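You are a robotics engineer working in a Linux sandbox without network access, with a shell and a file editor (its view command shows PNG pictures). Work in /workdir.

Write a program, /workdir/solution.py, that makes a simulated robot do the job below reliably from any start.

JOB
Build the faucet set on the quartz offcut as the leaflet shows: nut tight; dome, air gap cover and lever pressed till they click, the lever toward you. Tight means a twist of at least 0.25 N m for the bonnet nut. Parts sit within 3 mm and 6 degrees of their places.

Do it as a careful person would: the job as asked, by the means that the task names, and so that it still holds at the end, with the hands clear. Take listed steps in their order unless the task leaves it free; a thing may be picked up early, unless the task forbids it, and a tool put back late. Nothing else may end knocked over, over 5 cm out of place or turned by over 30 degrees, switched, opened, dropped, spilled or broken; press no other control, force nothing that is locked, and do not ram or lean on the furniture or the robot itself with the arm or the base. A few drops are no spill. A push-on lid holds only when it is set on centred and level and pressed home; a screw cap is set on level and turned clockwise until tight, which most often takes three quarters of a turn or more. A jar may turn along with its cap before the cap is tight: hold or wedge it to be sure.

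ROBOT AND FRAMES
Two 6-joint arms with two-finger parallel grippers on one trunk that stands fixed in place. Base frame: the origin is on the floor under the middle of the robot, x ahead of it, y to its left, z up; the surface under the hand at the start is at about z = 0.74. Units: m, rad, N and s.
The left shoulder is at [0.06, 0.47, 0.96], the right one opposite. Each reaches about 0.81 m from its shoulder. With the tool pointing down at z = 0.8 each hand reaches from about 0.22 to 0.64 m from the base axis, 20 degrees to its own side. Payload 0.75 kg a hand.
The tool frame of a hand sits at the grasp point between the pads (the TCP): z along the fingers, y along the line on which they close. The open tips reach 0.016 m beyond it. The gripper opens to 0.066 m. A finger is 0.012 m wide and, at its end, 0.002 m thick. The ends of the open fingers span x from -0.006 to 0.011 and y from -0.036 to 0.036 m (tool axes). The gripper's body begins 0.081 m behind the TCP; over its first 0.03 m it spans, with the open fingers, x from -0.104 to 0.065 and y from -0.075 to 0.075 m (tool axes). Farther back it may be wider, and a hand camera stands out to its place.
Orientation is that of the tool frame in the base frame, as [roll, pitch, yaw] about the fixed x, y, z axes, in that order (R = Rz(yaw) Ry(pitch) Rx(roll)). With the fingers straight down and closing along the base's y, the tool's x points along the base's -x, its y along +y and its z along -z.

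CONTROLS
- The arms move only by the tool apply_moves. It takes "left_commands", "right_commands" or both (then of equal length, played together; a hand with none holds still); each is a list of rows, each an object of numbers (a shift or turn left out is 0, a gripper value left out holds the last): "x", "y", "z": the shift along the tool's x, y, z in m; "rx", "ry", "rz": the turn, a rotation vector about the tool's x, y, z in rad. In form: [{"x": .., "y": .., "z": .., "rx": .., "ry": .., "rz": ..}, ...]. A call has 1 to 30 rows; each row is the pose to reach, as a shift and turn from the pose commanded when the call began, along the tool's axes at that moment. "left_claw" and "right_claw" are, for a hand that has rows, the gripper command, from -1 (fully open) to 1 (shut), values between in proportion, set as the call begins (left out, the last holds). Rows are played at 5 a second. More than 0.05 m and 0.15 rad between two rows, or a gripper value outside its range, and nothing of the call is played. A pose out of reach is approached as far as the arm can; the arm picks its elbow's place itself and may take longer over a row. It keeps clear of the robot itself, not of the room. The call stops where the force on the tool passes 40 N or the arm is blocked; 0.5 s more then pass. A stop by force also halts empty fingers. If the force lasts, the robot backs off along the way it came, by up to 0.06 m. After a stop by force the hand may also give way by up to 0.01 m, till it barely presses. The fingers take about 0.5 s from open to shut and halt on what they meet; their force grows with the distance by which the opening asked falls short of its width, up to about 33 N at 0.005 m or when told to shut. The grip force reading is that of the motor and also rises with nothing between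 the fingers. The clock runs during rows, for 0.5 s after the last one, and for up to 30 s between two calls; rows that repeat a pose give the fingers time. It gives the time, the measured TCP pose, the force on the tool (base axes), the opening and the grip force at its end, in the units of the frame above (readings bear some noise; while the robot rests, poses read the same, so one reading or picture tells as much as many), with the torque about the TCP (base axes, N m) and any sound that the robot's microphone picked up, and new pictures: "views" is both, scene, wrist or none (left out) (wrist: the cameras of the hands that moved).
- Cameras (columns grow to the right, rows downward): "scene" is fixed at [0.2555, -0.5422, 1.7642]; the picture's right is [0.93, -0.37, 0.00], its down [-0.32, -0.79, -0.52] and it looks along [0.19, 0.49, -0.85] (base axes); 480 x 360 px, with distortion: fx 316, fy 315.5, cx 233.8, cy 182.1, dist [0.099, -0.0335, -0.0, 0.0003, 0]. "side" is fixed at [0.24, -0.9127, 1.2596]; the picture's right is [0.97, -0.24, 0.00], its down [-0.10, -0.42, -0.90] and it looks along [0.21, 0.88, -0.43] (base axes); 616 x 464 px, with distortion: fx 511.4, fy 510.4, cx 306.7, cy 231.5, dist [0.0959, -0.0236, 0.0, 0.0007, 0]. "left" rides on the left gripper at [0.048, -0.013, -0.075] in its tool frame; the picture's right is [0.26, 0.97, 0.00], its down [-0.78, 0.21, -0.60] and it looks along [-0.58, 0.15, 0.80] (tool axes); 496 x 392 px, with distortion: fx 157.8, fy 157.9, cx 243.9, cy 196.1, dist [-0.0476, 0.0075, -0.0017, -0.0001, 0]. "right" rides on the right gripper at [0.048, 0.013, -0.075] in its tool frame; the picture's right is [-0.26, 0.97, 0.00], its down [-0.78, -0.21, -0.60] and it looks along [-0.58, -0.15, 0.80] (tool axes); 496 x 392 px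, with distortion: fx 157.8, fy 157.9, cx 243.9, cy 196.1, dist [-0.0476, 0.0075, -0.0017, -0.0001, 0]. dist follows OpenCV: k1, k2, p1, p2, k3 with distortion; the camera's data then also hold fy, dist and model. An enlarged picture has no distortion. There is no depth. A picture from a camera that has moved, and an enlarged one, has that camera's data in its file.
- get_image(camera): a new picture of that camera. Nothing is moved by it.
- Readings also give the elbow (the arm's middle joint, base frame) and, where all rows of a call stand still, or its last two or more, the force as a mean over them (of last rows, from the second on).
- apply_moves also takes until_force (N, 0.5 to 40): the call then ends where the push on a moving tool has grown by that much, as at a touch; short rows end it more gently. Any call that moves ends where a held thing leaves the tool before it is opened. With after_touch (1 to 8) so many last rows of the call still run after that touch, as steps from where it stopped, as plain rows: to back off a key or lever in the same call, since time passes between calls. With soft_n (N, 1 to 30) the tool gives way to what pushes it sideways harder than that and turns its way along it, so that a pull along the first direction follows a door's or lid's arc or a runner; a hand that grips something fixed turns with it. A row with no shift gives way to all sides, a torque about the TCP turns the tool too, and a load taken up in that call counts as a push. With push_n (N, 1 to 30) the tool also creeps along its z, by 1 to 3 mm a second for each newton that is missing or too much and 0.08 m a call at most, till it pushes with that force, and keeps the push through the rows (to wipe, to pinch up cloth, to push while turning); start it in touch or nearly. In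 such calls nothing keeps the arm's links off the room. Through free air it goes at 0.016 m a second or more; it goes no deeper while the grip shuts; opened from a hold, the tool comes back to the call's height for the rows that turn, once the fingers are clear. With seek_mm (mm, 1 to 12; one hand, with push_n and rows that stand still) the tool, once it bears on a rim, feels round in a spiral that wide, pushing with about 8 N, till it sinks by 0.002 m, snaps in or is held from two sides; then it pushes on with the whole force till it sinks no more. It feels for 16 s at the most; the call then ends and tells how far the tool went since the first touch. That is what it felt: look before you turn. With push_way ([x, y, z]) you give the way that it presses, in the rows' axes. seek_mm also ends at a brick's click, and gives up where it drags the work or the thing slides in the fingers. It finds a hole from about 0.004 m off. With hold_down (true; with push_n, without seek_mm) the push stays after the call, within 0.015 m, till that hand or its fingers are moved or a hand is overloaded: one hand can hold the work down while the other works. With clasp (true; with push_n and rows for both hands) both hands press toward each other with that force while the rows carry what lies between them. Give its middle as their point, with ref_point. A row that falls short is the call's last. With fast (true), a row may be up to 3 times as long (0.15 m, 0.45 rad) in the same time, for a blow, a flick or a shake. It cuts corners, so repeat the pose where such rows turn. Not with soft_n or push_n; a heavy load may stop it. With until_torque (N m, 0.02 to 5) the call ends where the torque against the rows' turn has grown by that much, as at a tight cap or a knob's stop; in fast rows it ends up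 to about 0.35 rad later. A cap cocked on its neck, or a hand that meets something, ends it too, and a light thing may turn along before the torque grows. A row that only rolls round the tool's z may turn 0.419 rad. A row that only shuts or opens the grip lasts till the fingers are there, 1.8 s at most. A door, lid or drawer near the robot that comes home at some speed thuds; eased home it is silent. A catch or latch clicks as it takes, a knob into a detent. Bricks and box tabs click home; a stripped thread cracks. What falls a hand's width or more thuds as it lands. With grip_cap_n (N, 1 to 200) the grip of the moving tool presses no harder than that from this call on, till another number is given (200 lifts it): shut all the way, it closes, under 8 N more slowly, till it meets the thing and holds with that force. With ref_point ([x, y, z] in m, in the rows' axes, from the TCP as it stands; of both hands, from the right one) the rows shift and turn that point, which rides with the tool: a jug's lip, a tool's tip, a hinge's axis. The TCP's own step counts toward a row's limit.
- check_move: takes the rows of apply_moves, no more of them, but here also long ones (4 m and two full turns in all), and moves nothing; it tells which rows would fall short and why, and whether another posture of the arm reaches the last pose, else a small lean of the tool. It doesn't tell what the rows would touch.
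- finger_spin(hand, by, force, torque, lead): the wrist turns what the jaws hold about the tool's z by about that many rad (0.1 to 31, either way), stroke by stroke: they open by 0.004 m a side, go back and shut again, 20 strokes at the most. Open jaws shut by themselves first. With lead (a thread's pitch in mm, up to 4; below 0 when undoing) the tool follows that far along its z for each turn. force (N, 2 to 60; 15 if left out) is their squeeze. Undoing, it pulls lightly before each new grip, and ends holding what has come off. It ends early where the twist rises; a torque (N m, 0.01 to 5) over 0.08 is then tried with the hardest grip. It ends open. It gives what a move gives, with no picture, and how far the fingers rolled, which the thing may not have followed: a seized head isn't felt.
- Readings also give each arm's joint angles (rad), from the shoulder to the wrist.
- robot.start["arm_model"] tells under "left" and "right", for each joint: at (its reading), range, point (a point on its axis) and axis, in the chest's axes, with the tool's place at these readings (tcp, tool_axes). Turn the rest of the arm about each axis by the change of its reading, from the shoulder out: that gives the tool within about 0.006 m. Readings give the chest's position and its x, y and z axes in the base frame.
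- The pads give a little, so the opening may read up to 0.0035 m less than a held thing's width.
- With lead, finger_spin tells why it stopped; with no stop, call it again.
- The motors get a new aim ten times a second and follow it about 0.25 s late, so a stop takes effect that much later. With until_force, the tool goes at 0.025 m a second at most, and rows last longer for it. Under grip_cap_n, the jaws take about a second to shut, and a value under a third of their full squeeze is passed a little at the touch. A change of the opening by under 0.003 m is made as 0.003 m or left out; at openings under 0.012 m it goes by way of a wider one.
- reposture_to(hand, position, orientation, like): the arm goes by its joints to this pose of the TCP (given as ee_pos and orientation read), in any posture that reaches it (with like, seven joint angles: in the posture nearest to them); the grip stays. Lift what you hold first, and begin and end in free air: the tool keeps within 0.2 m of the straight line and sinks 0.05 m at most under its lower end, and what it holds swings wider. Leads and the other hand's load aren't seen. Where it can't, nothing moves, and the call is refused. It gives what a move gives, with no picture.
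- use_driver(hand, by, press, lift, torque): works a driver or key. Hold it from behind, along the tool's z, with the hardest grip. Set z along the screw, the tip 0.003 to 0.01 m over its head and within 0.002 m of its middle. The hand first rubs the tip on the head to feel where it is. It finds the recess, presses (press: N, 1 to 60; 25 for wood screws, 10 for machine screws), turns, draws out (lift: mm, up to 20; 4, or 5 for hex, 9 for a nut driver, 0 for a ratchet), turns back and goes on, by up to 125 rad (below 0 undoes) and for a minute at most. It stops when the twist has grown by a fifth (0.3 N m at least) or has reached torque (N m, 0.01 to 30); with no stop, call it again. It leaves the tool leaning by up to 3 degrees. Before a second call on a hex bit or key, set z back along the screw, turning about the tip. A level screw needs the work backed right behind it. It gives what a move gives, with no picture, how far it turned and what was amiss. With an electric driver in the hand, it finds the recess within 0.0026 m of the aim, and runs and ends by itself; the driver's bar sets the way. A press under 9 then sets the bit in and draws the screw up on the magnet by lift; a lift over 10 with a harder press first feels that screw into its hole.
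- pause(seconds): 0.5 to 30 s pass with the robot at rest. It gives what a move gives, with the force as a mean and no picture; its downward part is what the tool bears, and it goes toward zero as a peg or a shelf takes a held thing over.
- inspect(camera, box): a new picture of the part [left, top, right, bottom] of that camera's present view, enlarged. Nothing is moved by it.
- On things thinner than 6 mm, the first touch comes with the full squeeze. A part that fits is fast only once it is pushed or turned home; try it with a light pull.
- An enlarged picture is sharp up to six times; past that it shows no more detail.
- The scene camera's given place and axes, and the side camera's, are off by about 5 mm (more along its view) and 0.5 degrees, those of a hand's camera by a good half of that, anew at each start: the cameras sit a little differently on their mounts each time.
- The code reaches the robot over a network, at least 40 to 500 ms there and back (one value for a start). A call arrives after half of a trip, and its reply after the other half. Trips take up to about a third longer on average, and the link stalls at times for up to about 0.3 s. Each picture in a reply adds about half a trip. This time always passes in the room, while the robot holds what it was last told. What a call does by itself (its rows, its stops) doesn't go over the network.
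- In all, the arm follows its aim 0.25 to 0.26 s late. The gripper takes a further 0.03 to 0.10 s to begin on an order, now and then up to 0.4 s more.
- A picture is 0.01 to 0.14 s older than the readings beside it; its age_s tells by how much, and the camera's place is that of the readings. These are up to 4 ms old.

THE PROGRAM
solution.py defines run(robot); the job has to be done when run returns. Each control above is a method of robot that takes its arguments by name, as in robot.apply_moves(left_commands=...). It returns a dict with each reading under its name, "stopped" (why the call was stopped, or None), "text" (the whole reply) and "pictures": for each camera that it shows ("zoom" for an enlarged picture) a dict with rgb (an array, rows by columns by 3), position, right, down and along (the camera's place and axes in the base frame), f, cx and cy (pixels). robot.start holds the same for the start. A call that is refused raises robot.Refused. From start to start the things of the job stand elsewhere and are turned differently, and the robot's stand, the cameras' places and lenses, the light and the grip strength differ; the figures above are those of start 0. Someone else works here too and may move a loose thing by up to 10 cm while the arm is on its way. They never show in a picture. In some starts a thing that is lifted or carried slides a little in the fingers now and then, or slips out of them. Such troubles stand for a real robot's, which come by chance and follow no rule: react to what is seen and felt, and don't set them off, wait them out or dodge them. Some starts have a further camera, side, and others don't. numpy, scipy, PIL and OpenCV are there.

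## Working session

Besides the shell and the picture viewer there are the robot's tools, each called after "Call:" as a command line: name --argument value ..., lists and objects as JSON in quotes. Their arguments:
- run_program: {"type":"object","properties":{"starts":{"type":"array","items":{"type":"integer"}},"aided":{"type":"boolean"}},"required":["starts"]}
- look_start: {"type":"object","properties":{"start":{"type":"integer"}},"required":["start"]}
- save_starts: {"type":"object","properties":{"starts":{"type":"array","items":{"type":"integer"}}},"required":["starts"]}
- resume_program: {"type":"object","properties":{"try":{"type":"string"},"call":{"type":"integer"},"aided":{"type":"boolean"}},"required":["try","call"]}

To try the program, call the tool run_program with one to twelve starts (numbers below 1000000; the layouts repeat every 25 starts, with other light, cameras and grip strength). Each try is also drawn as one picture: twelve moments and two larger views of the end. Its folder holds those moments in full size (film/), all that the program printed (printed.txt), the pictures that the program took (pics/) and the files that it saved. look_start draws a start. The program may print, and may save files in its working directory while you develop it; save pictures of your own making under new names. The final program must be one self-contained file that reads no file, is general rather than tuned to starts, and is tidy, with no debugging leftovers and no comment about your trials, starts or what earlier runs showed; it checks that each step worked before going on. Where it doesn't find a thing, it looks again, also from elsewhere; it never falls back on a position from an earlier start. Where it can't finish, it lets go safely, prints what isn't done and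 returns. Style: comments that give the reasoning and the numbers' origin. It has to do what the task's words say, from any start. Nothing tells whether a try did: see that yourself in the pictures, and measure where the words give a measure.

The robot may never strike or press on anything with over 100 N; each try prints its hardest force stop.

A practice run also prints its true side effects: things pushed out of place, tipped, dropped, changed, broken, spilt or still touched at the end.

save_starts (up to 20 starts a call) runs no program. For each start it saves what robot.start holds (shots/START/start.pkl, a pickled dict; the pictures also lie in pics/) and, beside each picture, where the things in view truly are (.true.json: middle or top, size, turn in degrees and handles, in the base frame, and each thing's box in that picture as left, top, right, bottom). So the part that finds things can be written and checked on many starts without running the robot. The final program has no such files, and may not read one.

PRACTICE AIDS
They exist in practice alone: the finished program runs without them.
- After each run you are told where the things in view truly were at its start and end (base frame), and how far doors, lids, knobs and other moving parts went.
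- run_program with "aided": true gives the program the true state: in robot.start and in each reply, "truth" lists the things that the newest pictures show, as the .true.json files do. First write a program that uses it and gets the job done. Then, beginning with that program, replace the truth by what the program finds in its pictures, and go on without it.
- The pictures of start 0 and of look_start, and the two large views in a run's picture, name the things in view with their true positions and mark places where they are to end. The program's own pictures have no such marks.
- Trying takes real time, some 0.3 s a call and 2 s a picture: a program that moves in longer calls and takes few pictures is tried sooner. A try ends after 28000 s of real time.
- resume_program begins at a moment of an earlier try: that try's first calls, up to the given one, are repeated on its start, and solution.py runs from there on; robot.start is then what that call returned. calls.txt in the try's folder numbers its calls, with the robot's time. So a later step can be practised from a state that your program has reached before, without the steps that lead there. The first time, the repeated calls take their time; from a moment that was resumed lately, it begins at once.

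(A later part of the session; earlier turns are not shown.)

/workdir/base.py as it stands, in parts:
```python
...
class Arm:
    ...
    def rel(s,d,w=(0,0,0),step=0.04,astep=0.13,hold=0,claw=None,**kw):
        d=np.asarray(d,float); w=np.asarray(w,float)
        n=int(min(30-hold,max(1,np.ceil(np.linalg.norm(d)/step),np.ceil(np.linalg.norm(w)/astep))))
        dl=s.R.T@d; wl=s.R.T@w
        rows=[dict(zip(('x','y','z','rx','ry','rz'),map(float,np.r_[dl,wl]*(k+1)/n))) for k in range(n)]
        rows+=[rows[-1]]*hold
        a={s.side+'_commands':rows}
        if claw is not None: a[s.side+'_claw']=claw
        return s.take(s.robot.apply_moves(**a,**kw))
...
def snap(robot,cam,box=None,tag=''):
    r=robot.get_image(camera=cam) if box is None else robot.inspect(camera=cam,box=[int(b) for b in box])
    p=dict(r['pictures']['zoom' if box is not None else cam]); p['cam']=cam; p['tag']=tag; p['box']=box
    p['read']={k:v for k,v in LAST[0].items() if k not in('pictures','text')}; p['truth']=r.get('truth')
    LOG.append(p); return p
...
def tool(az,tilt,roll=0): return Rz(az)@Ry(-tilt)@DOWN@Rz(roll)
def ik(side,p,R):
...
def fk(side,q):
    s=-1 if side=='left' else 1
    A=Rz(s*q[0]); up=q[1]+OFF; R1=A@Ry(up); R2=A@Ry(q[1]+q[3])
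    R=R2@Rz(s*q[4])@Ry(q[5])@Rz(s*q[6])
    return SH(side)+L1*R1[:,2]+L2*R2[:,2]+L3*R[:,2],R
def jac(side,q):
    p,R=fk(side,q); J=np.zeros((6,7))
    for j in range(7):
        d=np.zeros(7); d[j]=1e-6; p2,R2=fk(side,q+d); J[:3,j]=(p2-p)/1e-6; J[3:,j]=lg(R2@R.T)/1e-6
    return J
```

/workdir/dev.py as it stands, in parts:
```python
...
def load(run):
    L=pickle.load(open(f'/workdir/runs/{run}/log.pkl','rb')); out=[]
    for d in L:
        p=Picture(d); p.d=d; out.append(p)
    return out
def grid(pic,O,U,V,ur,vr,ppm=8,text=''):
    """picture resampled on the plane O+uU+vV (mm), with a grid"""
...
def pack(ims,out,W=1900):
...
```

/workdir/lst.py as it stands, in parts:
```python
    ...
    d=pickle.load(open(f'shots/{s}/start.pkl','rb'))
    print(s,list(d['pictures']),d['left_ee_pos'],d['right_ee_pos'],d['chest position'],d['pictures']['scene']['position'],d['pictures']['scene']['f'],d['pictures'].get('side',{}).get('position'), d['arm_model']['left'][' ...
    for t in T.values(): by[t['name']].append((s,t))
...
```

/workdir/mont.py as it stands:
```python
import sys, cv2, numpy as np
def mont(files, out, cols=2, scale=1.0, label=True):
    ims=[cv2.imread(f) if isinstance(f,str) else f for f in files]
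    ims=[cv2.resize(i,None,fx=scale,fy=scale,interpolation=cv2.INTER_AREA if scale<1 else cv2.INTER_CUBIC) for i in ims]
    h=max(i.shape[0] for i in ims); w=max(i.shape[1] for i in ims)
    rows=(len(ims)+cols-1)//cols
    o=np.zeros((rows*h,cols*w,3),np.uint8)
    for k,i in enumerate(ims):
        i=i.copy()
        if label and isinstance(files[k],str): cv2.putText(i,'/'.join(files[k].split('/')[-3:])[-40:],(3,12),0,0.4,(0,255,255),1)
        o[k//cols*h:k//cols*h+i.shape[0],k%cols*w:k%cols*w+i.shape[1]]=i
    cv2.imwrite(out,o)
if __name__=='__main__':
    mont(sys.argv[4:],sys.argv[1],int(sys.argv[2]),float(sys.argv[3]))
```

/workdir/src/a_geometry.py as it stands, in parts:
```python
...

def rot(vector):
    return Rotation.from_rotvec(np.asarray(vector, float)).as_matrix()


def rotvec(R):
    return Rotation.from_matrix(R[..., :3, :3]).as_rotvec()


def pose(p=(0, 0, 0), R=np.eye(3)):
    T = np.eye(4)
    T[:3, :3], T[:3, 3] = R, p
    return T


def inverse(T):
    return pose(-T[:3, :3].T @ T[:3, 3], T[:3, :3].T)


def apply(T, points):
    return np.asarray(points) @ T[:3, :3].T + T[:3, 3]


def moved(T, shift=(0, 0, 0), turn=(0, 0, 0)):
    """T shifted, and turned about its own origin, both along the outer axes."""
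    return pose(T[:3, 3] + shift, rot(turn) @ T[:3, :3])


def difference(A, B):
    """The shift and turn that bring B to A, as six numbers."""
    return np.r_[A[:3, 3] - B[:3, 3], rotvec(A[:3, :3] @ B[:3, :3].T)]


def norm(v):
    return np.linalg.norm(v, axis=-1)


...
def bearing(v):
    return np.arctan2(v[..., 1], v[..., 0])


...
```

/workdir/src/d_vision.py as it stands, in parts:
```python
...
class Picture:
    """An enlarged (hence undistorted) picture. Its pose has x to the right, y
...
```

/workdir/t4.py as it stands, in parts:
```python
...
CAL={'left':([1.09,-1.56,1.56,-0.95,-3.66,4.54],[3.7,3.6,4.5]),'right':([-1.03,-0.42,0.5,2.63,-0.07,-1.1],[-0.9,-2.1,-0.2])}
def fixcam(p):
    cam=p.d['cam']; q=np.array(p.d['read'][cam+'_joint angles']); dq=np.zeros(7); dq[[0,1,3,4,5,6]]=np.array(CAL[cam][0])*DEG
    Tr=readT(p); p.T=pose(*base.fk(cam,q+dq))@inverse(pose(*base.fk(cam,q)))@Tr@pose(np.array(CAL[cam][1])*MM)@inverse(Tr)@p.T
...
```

```bash
cd /workdir; python3 - <<'E'
import pickle,numpy as np
np.set_printoptions(precision=1,suppress=True,linewidth=200)
D=pickle.load(open('runs/008_start2/sys.pkl','rb'))
import base
from scipy.spatial.transform import Rotation as Rot
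for k,(side,tag,cq,r) in enumerate(D[:36]):
    q=base.ik(side,r[side+'_ee_pos'],Rot.from_euler('xyz',r[side+'_orientation']).as_matrix())[0]
    print(tag.ljust(10),r['clock'],((cq-q)*1000)[[0,1,3,4,5,6]],r[side+'_ft_force'],r['left_ee_pos'] if k%4==0 else '',r['left_ft_force'] if k%4==0 else '')
E
```

```text
rep        4.8 [-4.2 -8.6 -8.2  2.6 -3.2 -4. ] [-3.7, -2.7, 1.8] [0.2978, 0.3476, 1.0] [6.1, -4.3, 2.7]
j0 0.05    5.8 [  1.2 -14.1  -6.1   4.   -8.8  -1. ] [-8.9, -9.7, -1.1]  
j0 -0.05   6.7 [  3.7 -12.9  -8.4   3.1  -9.6   0.9] [-10.0, -8.1, -1.2]  
j0 0       7.7 [  1.1 -16.5  -3.5  -0.6 -14.    1.1] [-9.2, -9.7, -0.3]  
j1 0.05    8.7 [  0.8 -10.2  -5.1  -2.7   0.4  -0.4] [-1.9, -1.3, 3.1] [0.2975, 0.3479, 0.9997] [4.5, -3.5, 1.7]
j1 -0.05   9.6 [  0.9 -37.2  -5.3  -1.8  -2.5   0.7] [6.8, 5.2, -2.3]  
j1 0       10.6 [ 1.4 -7.7 -5.4 -3.4  0.1  0.5] [-1.2, -0.8, 3.6]  
j3 0.05    11.5 [ 0.1 -8.8 -0.6  0.3 -2.6 -3. ] [0.7, 1.9, 3.2]  
j3 -0.05   12.6 [  0.9 -11.3 -13.4  -0.3  -7.3  -0.3] [-6.9, -6.3, -0.3] [0.2973, 0.3482, 0.9994] [4.5, -3.9, 1.4]
j3 0       13.7 [  1.  -11.4  -6.2   4.   -2.4  -1.2] [2.2, 3.2, 2.6]  
j4 0.05    14.7 [  0.9 -12.1  -6.6  10.8   0.   -1. ] [3.9, 3.6, 3.3]  
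j4 -0.05   15.7 [  1.2 -12.   -6.8  -6.3  -5.1   2.1] [-2.0, -2.0, 1.5]  
j4 0       16.7 [  1.3 -12.1  -6.6   6.   -5.3   0.4] [0.1, -0.2, 1.7] [0.2971, 0.3484, 0.9993] [3.6, -3.6, 0.9]
j5 0.05    17.9 [  1.2 -11.9  -8.3  -5.2   3.2   1.3] [2.9, 2.6, 2.0]  
j5 -0.05   18.9 [  0.6 -12.1  -9.9  -0.7  -8.   -1.9] [2.2, 3.0, 2.0]  
j5 0       19.8 [  0.2 -11.9 -13.    8.1   1.   -1.9] [2.2, -0.4, 0.5]  
j6 0.05    20.8 [  1.1 -12.3 -12.2   0.2   1.    6.1] [-1.9, -4.0, 0.7] [0.297, 0.3485, 0.9993] [2.7, -2.4, 0.6]
j6 -0.05   21.8 [  1.4 -11.6 -13.7  -1.    0.7  -7.4] [-2.9, -2.3, 0.4]  
j6 0       22.7 [  0.6 -12.3 -12.3  -0.2  -6.4  12. ] [-3.9, -5.2, -0.2]  
all+       23.7 [  1.   -6.6 -23.2   6.7   3.2   3.8] [-7.7, -10.6, -0.6]  
hold       24.9 [  1.6  -8.5 -19.4   4.9   0.5   3.4] [-9.1, -10.2, -0.1] [0.2968, 0.3488, 0.9995] [3.0, -1.9, -0.6]
hold       28.4 [  0.8  -9.8 -16.1   5.4  -1.5   2.3] [-7.5, -8.4, -0.8]  
all0.055   29.2 [ -3.4 -13.7 -12.9  -1.1  -6.5  -3.8] [-9.5, -9.4, -0.7]  
all0.05    29.9 [ -5.4 -19.   -7.4   0.2  -4.4  -6.7] [-2.3, -0.6, -0.4]  
all0.045   30.7 [ -3.3 -24.2  -2.7  -4.6  -1.6  -1.9] [2.8, 4.6, 1.3] [0.2968, 0.3489, 0.9995] [2.0, -2.1, 0.0]
all0.04    31.5 [ -3.5 -29.4   3.1  -3.9  -6.9  -2.4] [5.4, 7.0, 0.3]  
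all0.035   32.2 [ -4.7 -34.2  -3.3   1.5  -1.6  -5.7] [9.7, 11.5, -1.2]  
all0.03    33.0 [ -0.8 -37.8  -0.4  -6.2  -6.3   0.1] [11.7, 10.8, -1.1]  
all0.02    33.8 [ -4.3 -33.5  -6.    1.3  -2.8 -10.1] [9.7, 11.9, -1.4] [0.2968, 0.349, 0.9995] [2.1, -1.8, 0.4]
all0.01    34.5 [ -3.8 -34.2  -5.7  -2.5  -3.    0.1] [9.8, 10.6, -0.5]  
all0.0     35.3 [ -4.5 -34.5  -4.6  -2.1  -4.   -2. ] [11.0, 11.3, -1.9]  
all-0.002  36.0 [ -3.5 -36.8  -1.2  -4.3  -7.    0.6] [4.3, 6.1, -2.0]  
all-0.004  36.9 [ -2.3 -35.6  -3.9  -2.   -3.5  -0.4] [10.7, 9.9, -0.4] [0.2967, 0.3491, 0.9996] [1.1, -0.9, -0.8]
slow-      39.8 [ -6.8 -35.9   2.1   6.   -7.  -14. ] [9.8, 9.5, -0.1]  
fast+      40.6 [  1.3  -4.9 -18.8   1.4  -3.2  14.2] [-9.9, -9.6, -1.8]  
rep        43.4 [ -2.9 -13.6  -2.7  -6.3  -2.1   0.1] [1.8, 1.2, -0.8]  
```

```bash
cd /workdir; cat > src/e_arm.py <<'E'


# ----------------------------------------------------------------------------
# The arms' kinematics. Joints are counted as waist, shoulder, elbow, forearm
# roll, wrist pitch and tool roll, with the right arm's signs for both arms.
# ----------------------------------------------------------------------------

# From robot.start["arm_model"]: the upper arm runs 0.3 m with a 0.06 m crank.
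UPPER, CRANK, FOREARM, HAND = np.hypot(0.3, 0.06), np.arctan2(0.06, 0.3), 0.3, 0.1997
LOW, HIGH = np.array([-3.05, -1.81, 0.03, -3.05, -1.83, -3.05]), np.array([3.05, 1.22, 3.1, 3.05, 2.19, 3.05])


def spin(axis, angles):
    return rot(np.asarray(angles)[..., None] * axis)


def links(shoulder, q):
    """For joint angles (..., 6): the joints' points and axes, and the tool's pose."""
    waist = spin(Z, q[..., 0])
    upper = waist @ spin(Y, q[..., 1] + CRANK)
    fore = waist @ spin(Y, q[..., 1] + q[..., 2])
    rolled = fore @ spin(Z, q[..., 3])
    hand = rolled @ spin(Y, q[..., 4]) @ spin(Z, q[..., 5])
    elbow = shoulder + UPPER * upper[..., 2]
    wrist = elbow + FOREARM * fore[..., 2]
    root = np.broadcast_to(shoulder, elbow.shape)
    axes = [waist[..., 2], waist[..., 1], waist[..., 1], fore[..., 2], rolled[..., 1], hand[..., 2]]
    return np.stack([root, root, elbow, wrist, wrist, wrist], -2), np.stack(axes, -2), \
        pose(wrist + HAND * hand[..., 2], hand)


def jacobian(shoulder, q):
    points, axes, T = links(shoulder, q)
    return np.concatenate([np.cross(axes, T[..., None, :3, 3] - points), axes], -1).swapaxes(-1, -2)


def angles(shoulder, T):
    """Joint angles for tool poses (..., 4, 4), elbow up and wrist bent down."""
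    wrist = T[..., :3, 3] - HAND * T[..., :3, 2] - shoulder
    bend = np.arccos(np.clip((norm(wrist) ** 2 - UPPER ** 2 - FOREARM ** 2) / (2 * UPPER * FOREARM), -1, 1))
    lean = np.arctan2(norm(wrist[..., :2]), wrist[..., 2]) - np.arctan2(
        FOREARM * np.sin(bend), UPPER + FOREARM * np.cos(bend))
    M = (spin(Z, bearing(wrist)) @ spin(Y, lean + bend)).swapaxes(-1, -2) @ T[..., :3, :3]
    return np.stack([bearing(wrist), lean - CRANK, bend + CRANK, bearing(M[..., 2]),
                     np.arccos(np.clip(M[..., 2, 2], -1, 1)), np.arctan2(M[..., 2, 1], -M[..., 2, 0])], -1)


def pointing(azimuth, tilt, roll=0.0):
    """The tool's axes with the fingers leaning from straight down toward an azimuth."""
    return spin(Z, azimuth) @ spin(Y, np.pi - np.asarray(tilt)) @ spin(Z, roll)
E
python3 - <<'E'
import re
s=open('/workdir/src/a_geometry.py').read()
s=s.replace('''def rot(vector):
    return Rotation.from_rotvec(np.asarray(vector, float)).as_matrix()
''','''def rot(vector):
    vector = np.asarray(vector, float)
    return Rotation.from_rotvec(vector.reshape(-1, 3)).as_matrix().reshape(vector.shape + (3,))
''')
s=s.replace('''    T = np.eye(4)
    T[:3, :3], T[:3, 3] = R, p
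    return T
''','''    T = np.zeros(np.broadcast_shapes(np.shape(p)[:-1], np.shape(R)[:-2]) + (4, 4))
    T[..., :3, :3], T[..., :3, 3], T[..., 3, 3] = R, p, 1
    return T
''')
s=s.replace('''    return pose(-T[:3, :3].T @ T[:3, 3], T[:3, :3].T)
''','''    R = T[..., :3, :3].swapaxes(-1, -2)
    return pose(-(R @ T[..., :3, 3:])[..., 0], R)
''')
s=s.replace('''    return pose(T[:3, 3] + shift, rot(turn) @ T[:3, :3])''','''    return pose(T[..., :3, 3] + shift, rot(turn) @ T[..., :3, :3])''')
open('/workdir/src/a_geometry.py','w').write(s)
E
cat > mk.py <<'E'
import sys,glob
s=''.join(open(f).read() for f in sorted(glob.glob('/workdir/src/*.py')))
for f in sys.argv[1:]: s+='\n\n'+open(f).read()
compile(s,'solution.py','exec')
open('/workdir/solution.py','w').write(s); print(len(s.splitlines()),'lines')
E
mkdir -p x; cat > x/e1.py <<'E'
import pickle
LOG=[];D=[]
SH={'left':np.array([0.06,0.47,0.96]),'right':np.array([0.06,-0.47,0.96])}
def readpose(r,s): return pose(r[s+'_ee_pos'],Rotation.from_euler('xyz',r[s+'_orientation']).as_matrix())
class A0:
    last=None
    def __init__(s,robot,side): s.robot=robot; s.side=side; s.sh=SH[side]; s.aim=readpose(robot.start,side)
    @property
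    def T(s): return readpose(A0.last,s.side)
    def rep(s,T):
        A0.last=s.robot.reposture_to(hand=s.side,position=list(T[:3,3]),orientation=list(Rotation.from_matrix(T[:3,:3]).as_euler('xyz'))); s.aim=T
    def go(s,T,tag='',step=0.04,hold=0,claw=None,**kw):
        a,b=angles(s.sh,s.aim),angles(s.sh,T)
        for n in range(1,200):
            P=links(s.sh,a+(b-a)*np.linspace(0,1,n+1)[:,None])[2]
            d=np.array([difference(P[i+1],P[i]) for i in range(n)])
            if norm(d[:,:3]).max()<step and norm(d[:,3:]).max()<0.13: break
        P=list(P[1:])+[P[-1]]*hold
        for k in range(0,len(P),30):
            rows=[]
            for Q in P[k:k+30]:
                L=inverse(s.aim)@Q; rows.append(dict(zip(('x','y','z','rx','ry','rz'),map(float,np.r_[L[:3,3],rotvec(L)]))))
            a={s.side+'_commands':rows}
            if claw is not None: a[s.side+'_claw']=claw
            r=A0.last=s.robot.apply_moves(**a,**kw); s.aim=Q
            if r['stopped']: print(tag,r['stopped'])
        D.append((s.side,tag,T,{k:v for k,v in r.items() if k not in('pictures','truth')}))
        return r
def snap(robot,cam,box,tag=''):
    r=robot.inspect(camera=cam,box=[int(b) for b in box])
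    p=dict(r['pictures']['zoom']); p['cam']=cam; p['tag']=tag; p['box']=box
    p['read']={k:v for k,v in A0.last.items() if k not in('pictures','text')}; p['truth']=r.get('truth')
    LOG.append(p); return p
def camof(robot,side):
    p=robot.start['pictures'][side]; return inverse(readpose(robot.start,side))@Picture(p).T
def boxat(C,X,rad):
    x=apply(inverse(C),X); a=x[:2]/x[2]; r2=a@a; u=a*(1-0.0476*r2+0.0075*r2*r2)*157.8+[243.9,196.1]
    h=min(196,max(33,rad/norm(x)*157.8)); w=h*496/392; u=np.clip(u,[w,h],[496-w,392-h]); return [u[0]-w,u[1]-h,u[0]+w,u[1]+h]
def dump(): pickle.dump(LOG,open('log.pkl','wb')); pickle.dump(D,open('sys.pkl','wb'))
E
cat > x/e2.py <<'E'
def run(robot):
    L=A0(robot,'left'); R=A0(robot,'right'); A0.last=robot.start; C={s:camof(robot,s) for s in SH}
    L.rep(L.aim); R.rep(R.aim)
    for s in SH: snap(robot,s,[0,0,496,392],'own open')
    snap(robot,'right',[100,100,400,337],'own open')
    # the left camera looks at the right hand from the side
    TL=pose([0.33,0.17,1.03],pointing(-1.35,1.0)); L.go(TL)
    for roll in (0,np.pi/2,-np.pi/2):
        R.go(pose([0.36,-0.12,0.98],pointing(0,0,roll)),claw=-1)
        snap(robot,'left',boxat(L.T@C['left'],apply(R.T,[0,0,-0.07]),0.13),f'hand {roll:.1f}')
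        snap(robot,'left',boxat(L.T@C['left'],apply(R.T,[0,0,-0.025]),0.06),f'fingers {roll:.1f}')
        if roll==0:
            for c in (0,1):
                R.go(R.aim,claw=c,hold=4); print(c,A0.last['right_width'])
                snap(robot,'right',[100,100,400,337],f'own {c}')
    R.go(R.aim,claw=1,hold=4); snap(robot,'left',boxat(L.T@C['left'],apply(R.T,[0,0,-0.025]),0.06),f'fingers shut')
    L.go(pose([0.33,0.4,1.0],pointing(0,0)))
    # press on the table
    for p,az,t in (([0.30,-0.02,0.80],1.08,0.5),([0.32,-0.3,0.80],0.5,0.0)):
        R.go(pose(np.add(p,[0,0,0.1]),pointing(az,t)),claw=1)
        for z in (0,-0.02,-0.035,-0.045,-0.055,-0.065,-0.075,-0.085):
            r=R.go(pose(np.add(p,[0,0,z]),pointing(az,t)),f'press {z}',hold=2,step=0.006)
            if r['stopped']: break
        T=R.aim
        for d in ([0.004,0,0],[0.008,0,0],[0,0,0],[-0.008,0,0],[0,0,0],[0,0.008,0],[0,-0.008,0]):
            if r['stopped']: break
            r=R.go(moved(T,rot([0,0,az])@d),f'side {d}',hold=2)
        R.go(pose(np.add(p,[0,0,0.05]),pointing(az,t)))
        R.rep(pose(np.add(p,[0,0,0.1]),pointing(az,t)))
    rng=np.random.default_rng(0)
    for k in range(40):
        while 1:
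            az=rng.uniform(-0.2,0.9); r=rng.uniform(0.35,0.68); T=pose(R.sh+[r*np.cos(az),r*np.sin(az),rng.uniform(0.0,0.05)],pointing(az+rng.uniform(-.6,.6),rng.uniform(0,0.7),rng.uniform(-1,1)))
            q=angles(R.sh,T)
            if q[2]>0.85 and q[4]>0.3: break
        R.go(T,'free')
    dump()
E
python3 mk.py x/e1.py x/e2.py; python3 - <<'E'
exec(open('/workdir/solution.py').read())
import base
q=np.array([.3,.2,1.3,.4,.9,-.5]); p,R=base.fk('right',np.insert(q,2,0)); T=links(SH['right'],q)[2]; print(abs(T-pose(p,R)).max(),angles(SH['right'],T),abs(pointing(.3,.4,.5)-base.tool(.3,.4,.5)).max(),abs(jacobian(SH['right'],q)-base.jac('right',np.insert(q,2,0))[:,[0,1,3,4,5,6]]).max())
print(angles(SH['left'],pose([0.33,0.17,1.03],pointing(-1.35,1.0))))
E
```

```text
497 lines
0.0 [ 0.3  0.2  1.3  0.4  0.9 -0.5] 5.551115123125783e-17 2.6354150223228956e-07
[-0.52809276 -0.20173332  2.2134807  -1.19368471  0.72470323  1.61074344]
```

Call:
run_program --starts '[0]' --aided true

```text
start 0: the program ran to its end; ended at 170 s after 78 calls; force stops 2, the hardest at 47 N; side effects: none; picture: runs/009_start0/film.png
truly, at the start (base frame, m): base ring middle [0.45, 0.2, 0.764], turned -90.0 degrees; bearing ring middle [0.45, 0.285, 0.762], turned -90.0 degrees; swivel spout middle [0.651, 0.36, 0.773], turned 129.0 degrees; bearing ring middle [0.45, 0.37, 0.762], turned -90.0 degrees; faucet cartridge middle [0.378, -0.137, 0.788], turned -14.0 degrees; soap pump middle [0.575, -0.282, 0.762], turned -133.0 degrees; bonnet nut middle [0.39, -0.292, 0.764], turned -85.0 degrees; dome cover middle [0.378, -0.388, 0.759], turned 113.0 degrees; faucet lever middle [0.605, -0.23, 0.775], turned -90.0 degrees; air gap cover middle [0.687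, -0.33, 0.778], turned -166.0 degrees; quartz offcut middle [0.525, -0.015, 0.817], turned -90.0 degrees; faucet kit board middle [0.535, -0.015, 0.769], turned -90.0 degrees
truly, at the end (base frame, m): base ring middle [0.45, 0.2, 0.764], turned -90.0 degrees; bearing ring middle [0.45, 0.285, 0.762], turned -90.0 degrees; swivel spout middle [0.651, 0.36, 0.773], turned 129.0 degrees; bearing ring middle [0.45, 0.37, 0.762], turned -90.0 degrees; faucet cartridge middle [0.378, -0.137, 0.788], turned -14.0 degrees; soap pump middle [0.575, -0.282, 0.762], turned -133.0 degrees; bonnet nut middle [0.39, -0.292, 0.764], turned -85.0 degrees; dome cover middle [0.378, -0.388, 0.759], turned 113.0 degrees; faucet lever middle [0.605, -0.23, 0.775], turned -90.0 degrees; air gap cover middle [0.687, -0.33, 0.778], turned -166.0 degrees; quartz offcut middle [0.525, -0.015, 0.817], turned -90.0 degrees; faucet kit board middle [0.535, -0.015, 0.769], turned -90.0 degrees; polishing cloth middle [0.499, 0.525, 0.766], its own corners [[0.557, 0.601, 0.744], [0.515, 0.505, 0.742], [0.404, 0.599, 0.744], [0.6, 0.477, 0.751]], 21% lying open; faucet leaflet middle [0.805, -0.04, 0.873], turned -90.0 degrees
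0 0.033
1 0.0
press -0.055 stopped in row 4 (right hand): the force on the tool passed its limit at 47 N (the readings are from after the stop); the commanded pose is now the measured one
press -0.055 stopped in row 4 (right hand): the force on the tool passed its limit at 43 N (the readings are from after the stop); the commanded pose is now the measured one
```

```bash
cd /workdir; cat > t.py <<'E'
from dev import *
exec(open('x/e1.py').read())
D=pickle.load(open('runs/009_start0/sys.pkl','rb'))
np.set_printoptions(precision=2,suppress=True,linewidth=200)
A=[];B=[]
for k,(side,tag,T,r) in enumerate(D):
    Tr=readpose(r,side); q=angles(SH[side],Tr); c=angles(SH[side],T); tau=jacobian(SH[side],q).T@np.r_[r[side+'_ft_force'],r[side+'_moment']]
    if tag.startswith('press') or (tag=='free' and k%2): print(tag.ljust(13),(difference(T,Tr)[:3]*1000).round(1),((c-q)*1000).round(1),r[side+'_ft_force'],tau, Tr[2,3])
L=load('009_start0'); mont([cv2.cvtColor(p.rgb,cv2.COLOR_RGB2BGR) for p in L],'v/a.png',4,0.95); print([p.d['tag'] for p in L])
E
python3 t.py
```

```text
press 0       [-1.3  2.9  5.1] [  6.4 -10.    1.8 -13.3  -5.8   9.2] [0.2, 1.3, 3.0] [ 0.13 -1.57 -1.23  0.09 -0.34  0.08] 0.7949
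press -0.02   [-1.   2.7  4.3] [  6.   -8.3   1.9 -19.4  -6.6  15. ] [0.2, 1.9, 4.1] [ 0.33 -2.24 -1.74  0.07 -0.52  0.04] 0.7757
press -0.035  [-0.5  3.3  4.5] [  5.7  -7.7   0.5 -21.8  -7.8  17.2] [-0.6, 1.9, 3.4] [ 0.66 -1.82 -1.35  0.12 -0.37  0.07] 0.7605
press -0.045  [-0.5  3.5 -2.1] [  5.4   9.9  -5.1 -17.5 -15.8  12.8] [-4.1, -7.5, 17.9] [-0.   -6.81 -1.01  0.03  0.36  0.03] 0.7571
press -0.055  [  1.3   2.  -12.2] [  2.7  35.4  -9.1 -43.5 -34.3  37.8] [-2.3, -0.8, 0.5] [0.79 0.15 0.63 0.1  0.32 0.05] 0.7572
press 0       [1.  0.1 1.2] [-1.3 -5.6  2.9 -0.4 -6.3  4.6] [0.7, 0.7, 4.1] [ 0.12 -1.32 -1.06 -0.04 -0.08 -0.06] 0.7988
press -0.02   [ 0.7 -0.1  0.8] [-1.5 -4.3  3.2  0.1 -5.9  3. ] [1.1, 1.6, 3.4] [ 0.31 -1.25 -1.23  0.   -0.22 -0.08] 0.7792
press -0.035  [0.8 0.3 1.8] [-0.5 -7.6  3.6 -0.2 -5.1  4.2] [1.3, 1.2, 3.8] [ 0.18 -1.45 -1.3  -0.07 -0.27 -0.09] 0.7632
press -0.045  [ 0.6  0.3 -0.2] [ -0.2  -1.4   4.4  -0.2 -12.    4.5] [0.1, -1.1, 10.1] [-0.25 -2.9  -1.09 -0.14  0.24 -0.05] 0.7552
press -0.055  [  0.6   0.4 -10.3] [ -0.6  32.1   2.2   2.  -42.4   3.2] [-2.5, -1.9, 2.1] [-0.04 -0.15  1.01 -0.02  0.49 -0.03] 0.7553
free          [ 5.3 -0.8 13.4] [ -7.4  -7.6 -21.9  10.7   1.6 -11.4] [-13.4, -4.5, -2.4] [ 1.14  1.23  3.96 -0.2   2.75  0.07] 0.9738
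free          [ 6.1 -0.3  9.4] [ -1.9  -5.1 -17.9  -6.5  -4.3   8.2] [-10.6, -2.1, -1.0] [-0.21  0.5   3.38  0.19  1.96 -0.11] 0.952
free          [0.1 1.  3.3] [  2.7  -7.8   2.5  -2.   -7.2 -11.2] [0.8, 0.6, 3.8] [-0.08 -1.68 -1.49  0.24 -0.32  0.16] 0.9635
free          [ 5.1 -0.6 15. ] [  1.4  -6.2 -26.1  -8.4  -2.4  -1.8] [-17.2, 1.0, -3.1] [-0.62  1.64  4.66  0.37  3.42  0.11] 0.9844
free          [0.6 2.7 3.4] [ 7.  -5.4 -3.6 -2.4 -1.   8.6] [2.2, -1.0, 3.7] [-0.51 -1.43 -1.65 -0.24 -0.42 -0.1 ] 0.9611
free          [ 3.9 -0.7 12. ] [ -0.   -6.5 -21.7  -2.5   0.5  -7.5] [-15.8, 1.5, -3.4] [-0.67  1.54  4.27  0.55  3.05  0.19] 0.9787
free          [ 4.   1.4 10.3] [  1.   -5.6 -23.1   0.9   3.4   0.4] [-12.4, -1.9, -3.5] [ 0.12  1.15  3.88 -0.01  2.5   0.03] 0.998
free          [ 6.7  3.7 11.8] [ -4.8  -3.  -25.    6.5  -5.9  -7.9] [-8.6, -6.1, -0.9] [0.29 0.58 3.29 0.27 2.01 0.11] 0.9626
free          [ 3.8 -1.6  9.5] [ -0.1  -8.6 -17.3  -4.1   3.4  12.1] [-11.1, 2.3, -2.4] [ 0.21  1.12  3.83 -0.08  2.25 -0.12] 0.9544
free          [ 4.8  1.1 10. ] [ -6.   -6.5 -20.2   3.9   2.4  -8.4] [-10.3, -7.3, -2.7] [0.91 1.19 3.73 0.11 2.44 0.09] 0.9672
free          [-1.4  1.5 10.9] [  5.2 -27.1   3.8   0.4  -6.8  -5.5] [8.3, 6.2, -0.4] [-0.59  0.26 -2.85  0.23 -1.72  0.2 ] 0.9562
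free          [ 3.4  5.6 11.4] [  2.1  -5.6 -20.5  -4.9  -7.9  -7.8] [-6.8, -9.2, -1.1] [-0.53  0.65  3.38  0.29  2.33  0.16] 0.9646
free          [-0.3 -1.1 15.8] [ -4.2 -35.5   3.9   4.5  -2.4 -11.1] [13.4, 0.5, 0.8] [ 0.15 -0.64 -3.82  0.09 -2.77  0.11] 0.9473
free          [-1.6 -2.6  8.7] [ -8.2 -21.5  -3.3   0.9   7.2   4.2] [9.9, -1.2, 1.1] [ 0.05 -0.19 -3.21  0.13 -2.07 -0.07] 0.9947
free          [ 4.5 -0.6 12.1] [ -1.5  -9.7 -19.    4.9   0.3  -2.5] [-13.5, 2.4, -3.4] [ 0.47  1.83  4.54 -0.07  2.78  0.1 ] 0.9578
free          [ 3.2  0.4 14. ] [ -1.3  -9.4 -21.6  -3.8   5.2  11.4] [-13.3, -9.8, -3.5] [-0.43  1.57  4.51  0.1   3.08 -0.07] 0.986
free          [ 3.6  3.9 13.1] [  0.8  -8.3 -16.8   7.   -9.9   8.6] [-13.7, -9.0, -1.1] [ 0.49  0.91  3.97 -0.29  3.09 -0.16] 0.9538
free          [ 2.1  2.8 10. ] [  1.3  -6.  -21.1  -0.9   4.3   5.9] [-8.8, -10.3, -4.0] [-0.32  1.47  4.23 -0.23  2.7  -0.09] 0.9932
free          [ 5.9  1.3 11. ] [ -2.5  -5.3 -20.1  11.6  -4.1  -6.8] [-10.5, -1.0, -1.4] [ 0.87  0.8   3.19 -0.12  2.04  0.07] 0.9551
free          [ 2.8 -2.4 15.2] [ -3.6 -27.8  -1.7 -13.7  -3.6   1.6] [8.2, 8.3, 0.3] [ 0.73  0.08 -3.12  0.1  -2.08  0.19] 0.9742
['own open', 'own open', 'own open', 'hand 0.0', 'fingers 0.0', 'own 0', 'own 1', 'hand 1.6', 'fingers 1.6', 'hand -1.6', 'fingers -1.6', 'fingers shut']
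```

View /workdir/v/a.png

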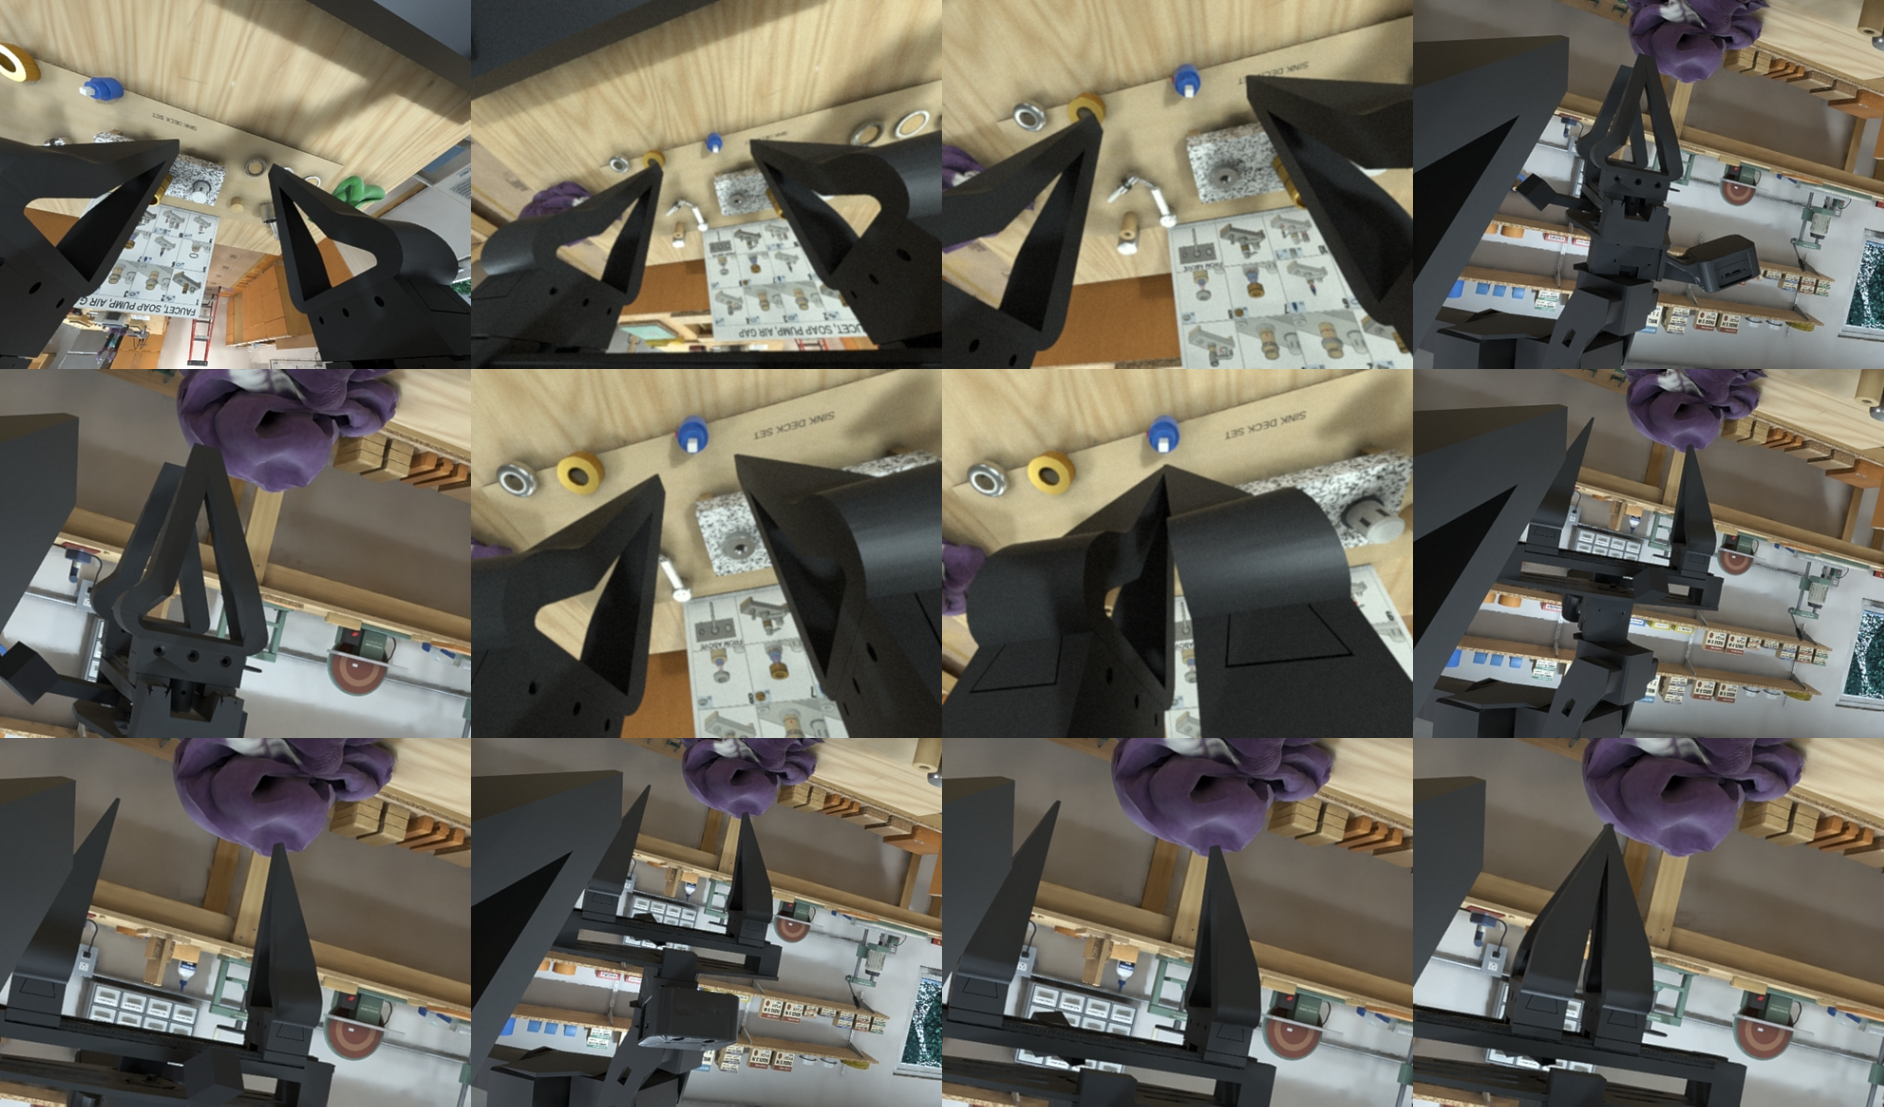

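```bash
cd /workdir; cat > t.py <<'E'
from t4 import *
exec(open('x/e1.py').read())
L=load('009_start0')
for p in L: fixcam(p)
def trueT(p,side):
    q=np.array(p.d['read'][side+'_joint angles']); dq=np.zeros(7); dq[[0,1,3,4,5,6]]=np.array(CAL[side][0])*DEG
    return pose(*base.fk(side,q+dq))@inverse(pose(*base.fk(side,q)))@readpose(p.d['read'],side)
def G(i,O,U,ur,vr,ppm):
    p=L[i]; T=trueT(p,'right'); g=Picture.__new__(Picture); g.__dict__=dict(p.__dict__); g.rgb=((p.rgb/255)**0.55*255).astype(np.uint8)
    print(apply(inverse(T),p.eye))
    return grid(g,apply(T,np.array(O)*MM),T[:3,:3]@U,T[:3,2],ur,vr,ppm,p.d['tag'])
ims=[G(4,(0,33,0),X,(-45,75),(-100,25),5),G(3,(0,0,0),X,(-120,80),(-190,25),3),G(8,(0,0,0),Y,(-80,80),(-100,25),4),G(11,(0,0,0),Y,(-40,40),(-90,25),5),G(9,(-60,0,0),Y,(-90,90),(-190,25),3)]
pack(ims,'v/a.png')
D=pickle.load(open('runs/009_start0/sys.pkl','rb')); rows=[]
for a,b in zip(D,D[1:]):
    if b[1]=='free' and a[1]=='free':
        s=b[0]; q=angles(SH[s],readpose(b[3],s)); c=angles(SH[s],b[2]); q0=angles(SH[s],readpose(a[3],s)); P,ax,T=links(SH[s],q); u=np.array([np.cos(q[0]),np.sin(q[0]),0])
        rows.append(np.r_[c-q,q-q0,(P[2]-SH[s])@u,(P[3]-SH[s])@u,(T[:3,3]-SH[s])@u])
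R=np.array(rows)
for j in range(6):
    for sg in(1,-1):
        m=R[:,6+j]*sg>0.03; y=R[m,j]*1000; x=R[m,13] if j==1 else R[m,13]-R[m,12] if j==2 else R[m,14]-R[m,13]
        c=np.polyfit(x,y,1); print(j,sg,m.sum(),y.mean().round(1),y.std().round(1),c.round(1),(y-np.polyval(c,x)).std().round(1),x.min().round(2),x.max().round(2))
E
python3 t.py
```

```text
[ 0.065  0.377 -0.038]
[ 0.065  0.377 -0.038]
[ 0.377 -0.063 -0.036]
[-0.376  0.067 -0.036]
[-0.376  0.071 -0.036]
0 1 19 3.4 2.7 [-19.4   4.7] 2.7 0.03 0.11
0 -1 19 -3.5 2.9 [19.5 -4.6] 2.9 -0.0 0.1
1 1 22 -6.7 2.1 [-27.7   6.2] 1.7 0.38 0.53
1 -1 15 -27.4 4.3 [-60.9  -4.2] 2.7 0.27 0.47
2 1 14 0.3 3.4 [-142.8   41.2] 3.3 0.27 0.3
2 -1 22 -20.5 3.1 [-37.8  -9.3] 3.1 0.28 0.3
3 1 16 4.8 4.3 [38.7  2.3] 4.1 0.01 0.11
3 -1 21 -3.6 4.5 [-59.2   0.2] 4.2 -0.0 0.11
4 1 18 3.1 3.2 [-9.   3.5] 3.2 -0.0 0.1
4 -1 16 -6.2 2.9 [-54.8  -1.6] 2.7 0.04 0.11
5 1 19 7.4 4.9 [24.8  6. ] 4.8 -0.0 0.1
5 -1 20 -6.9 3.9 [-7.2 -6.4] 3.9 0.01 0.11
```

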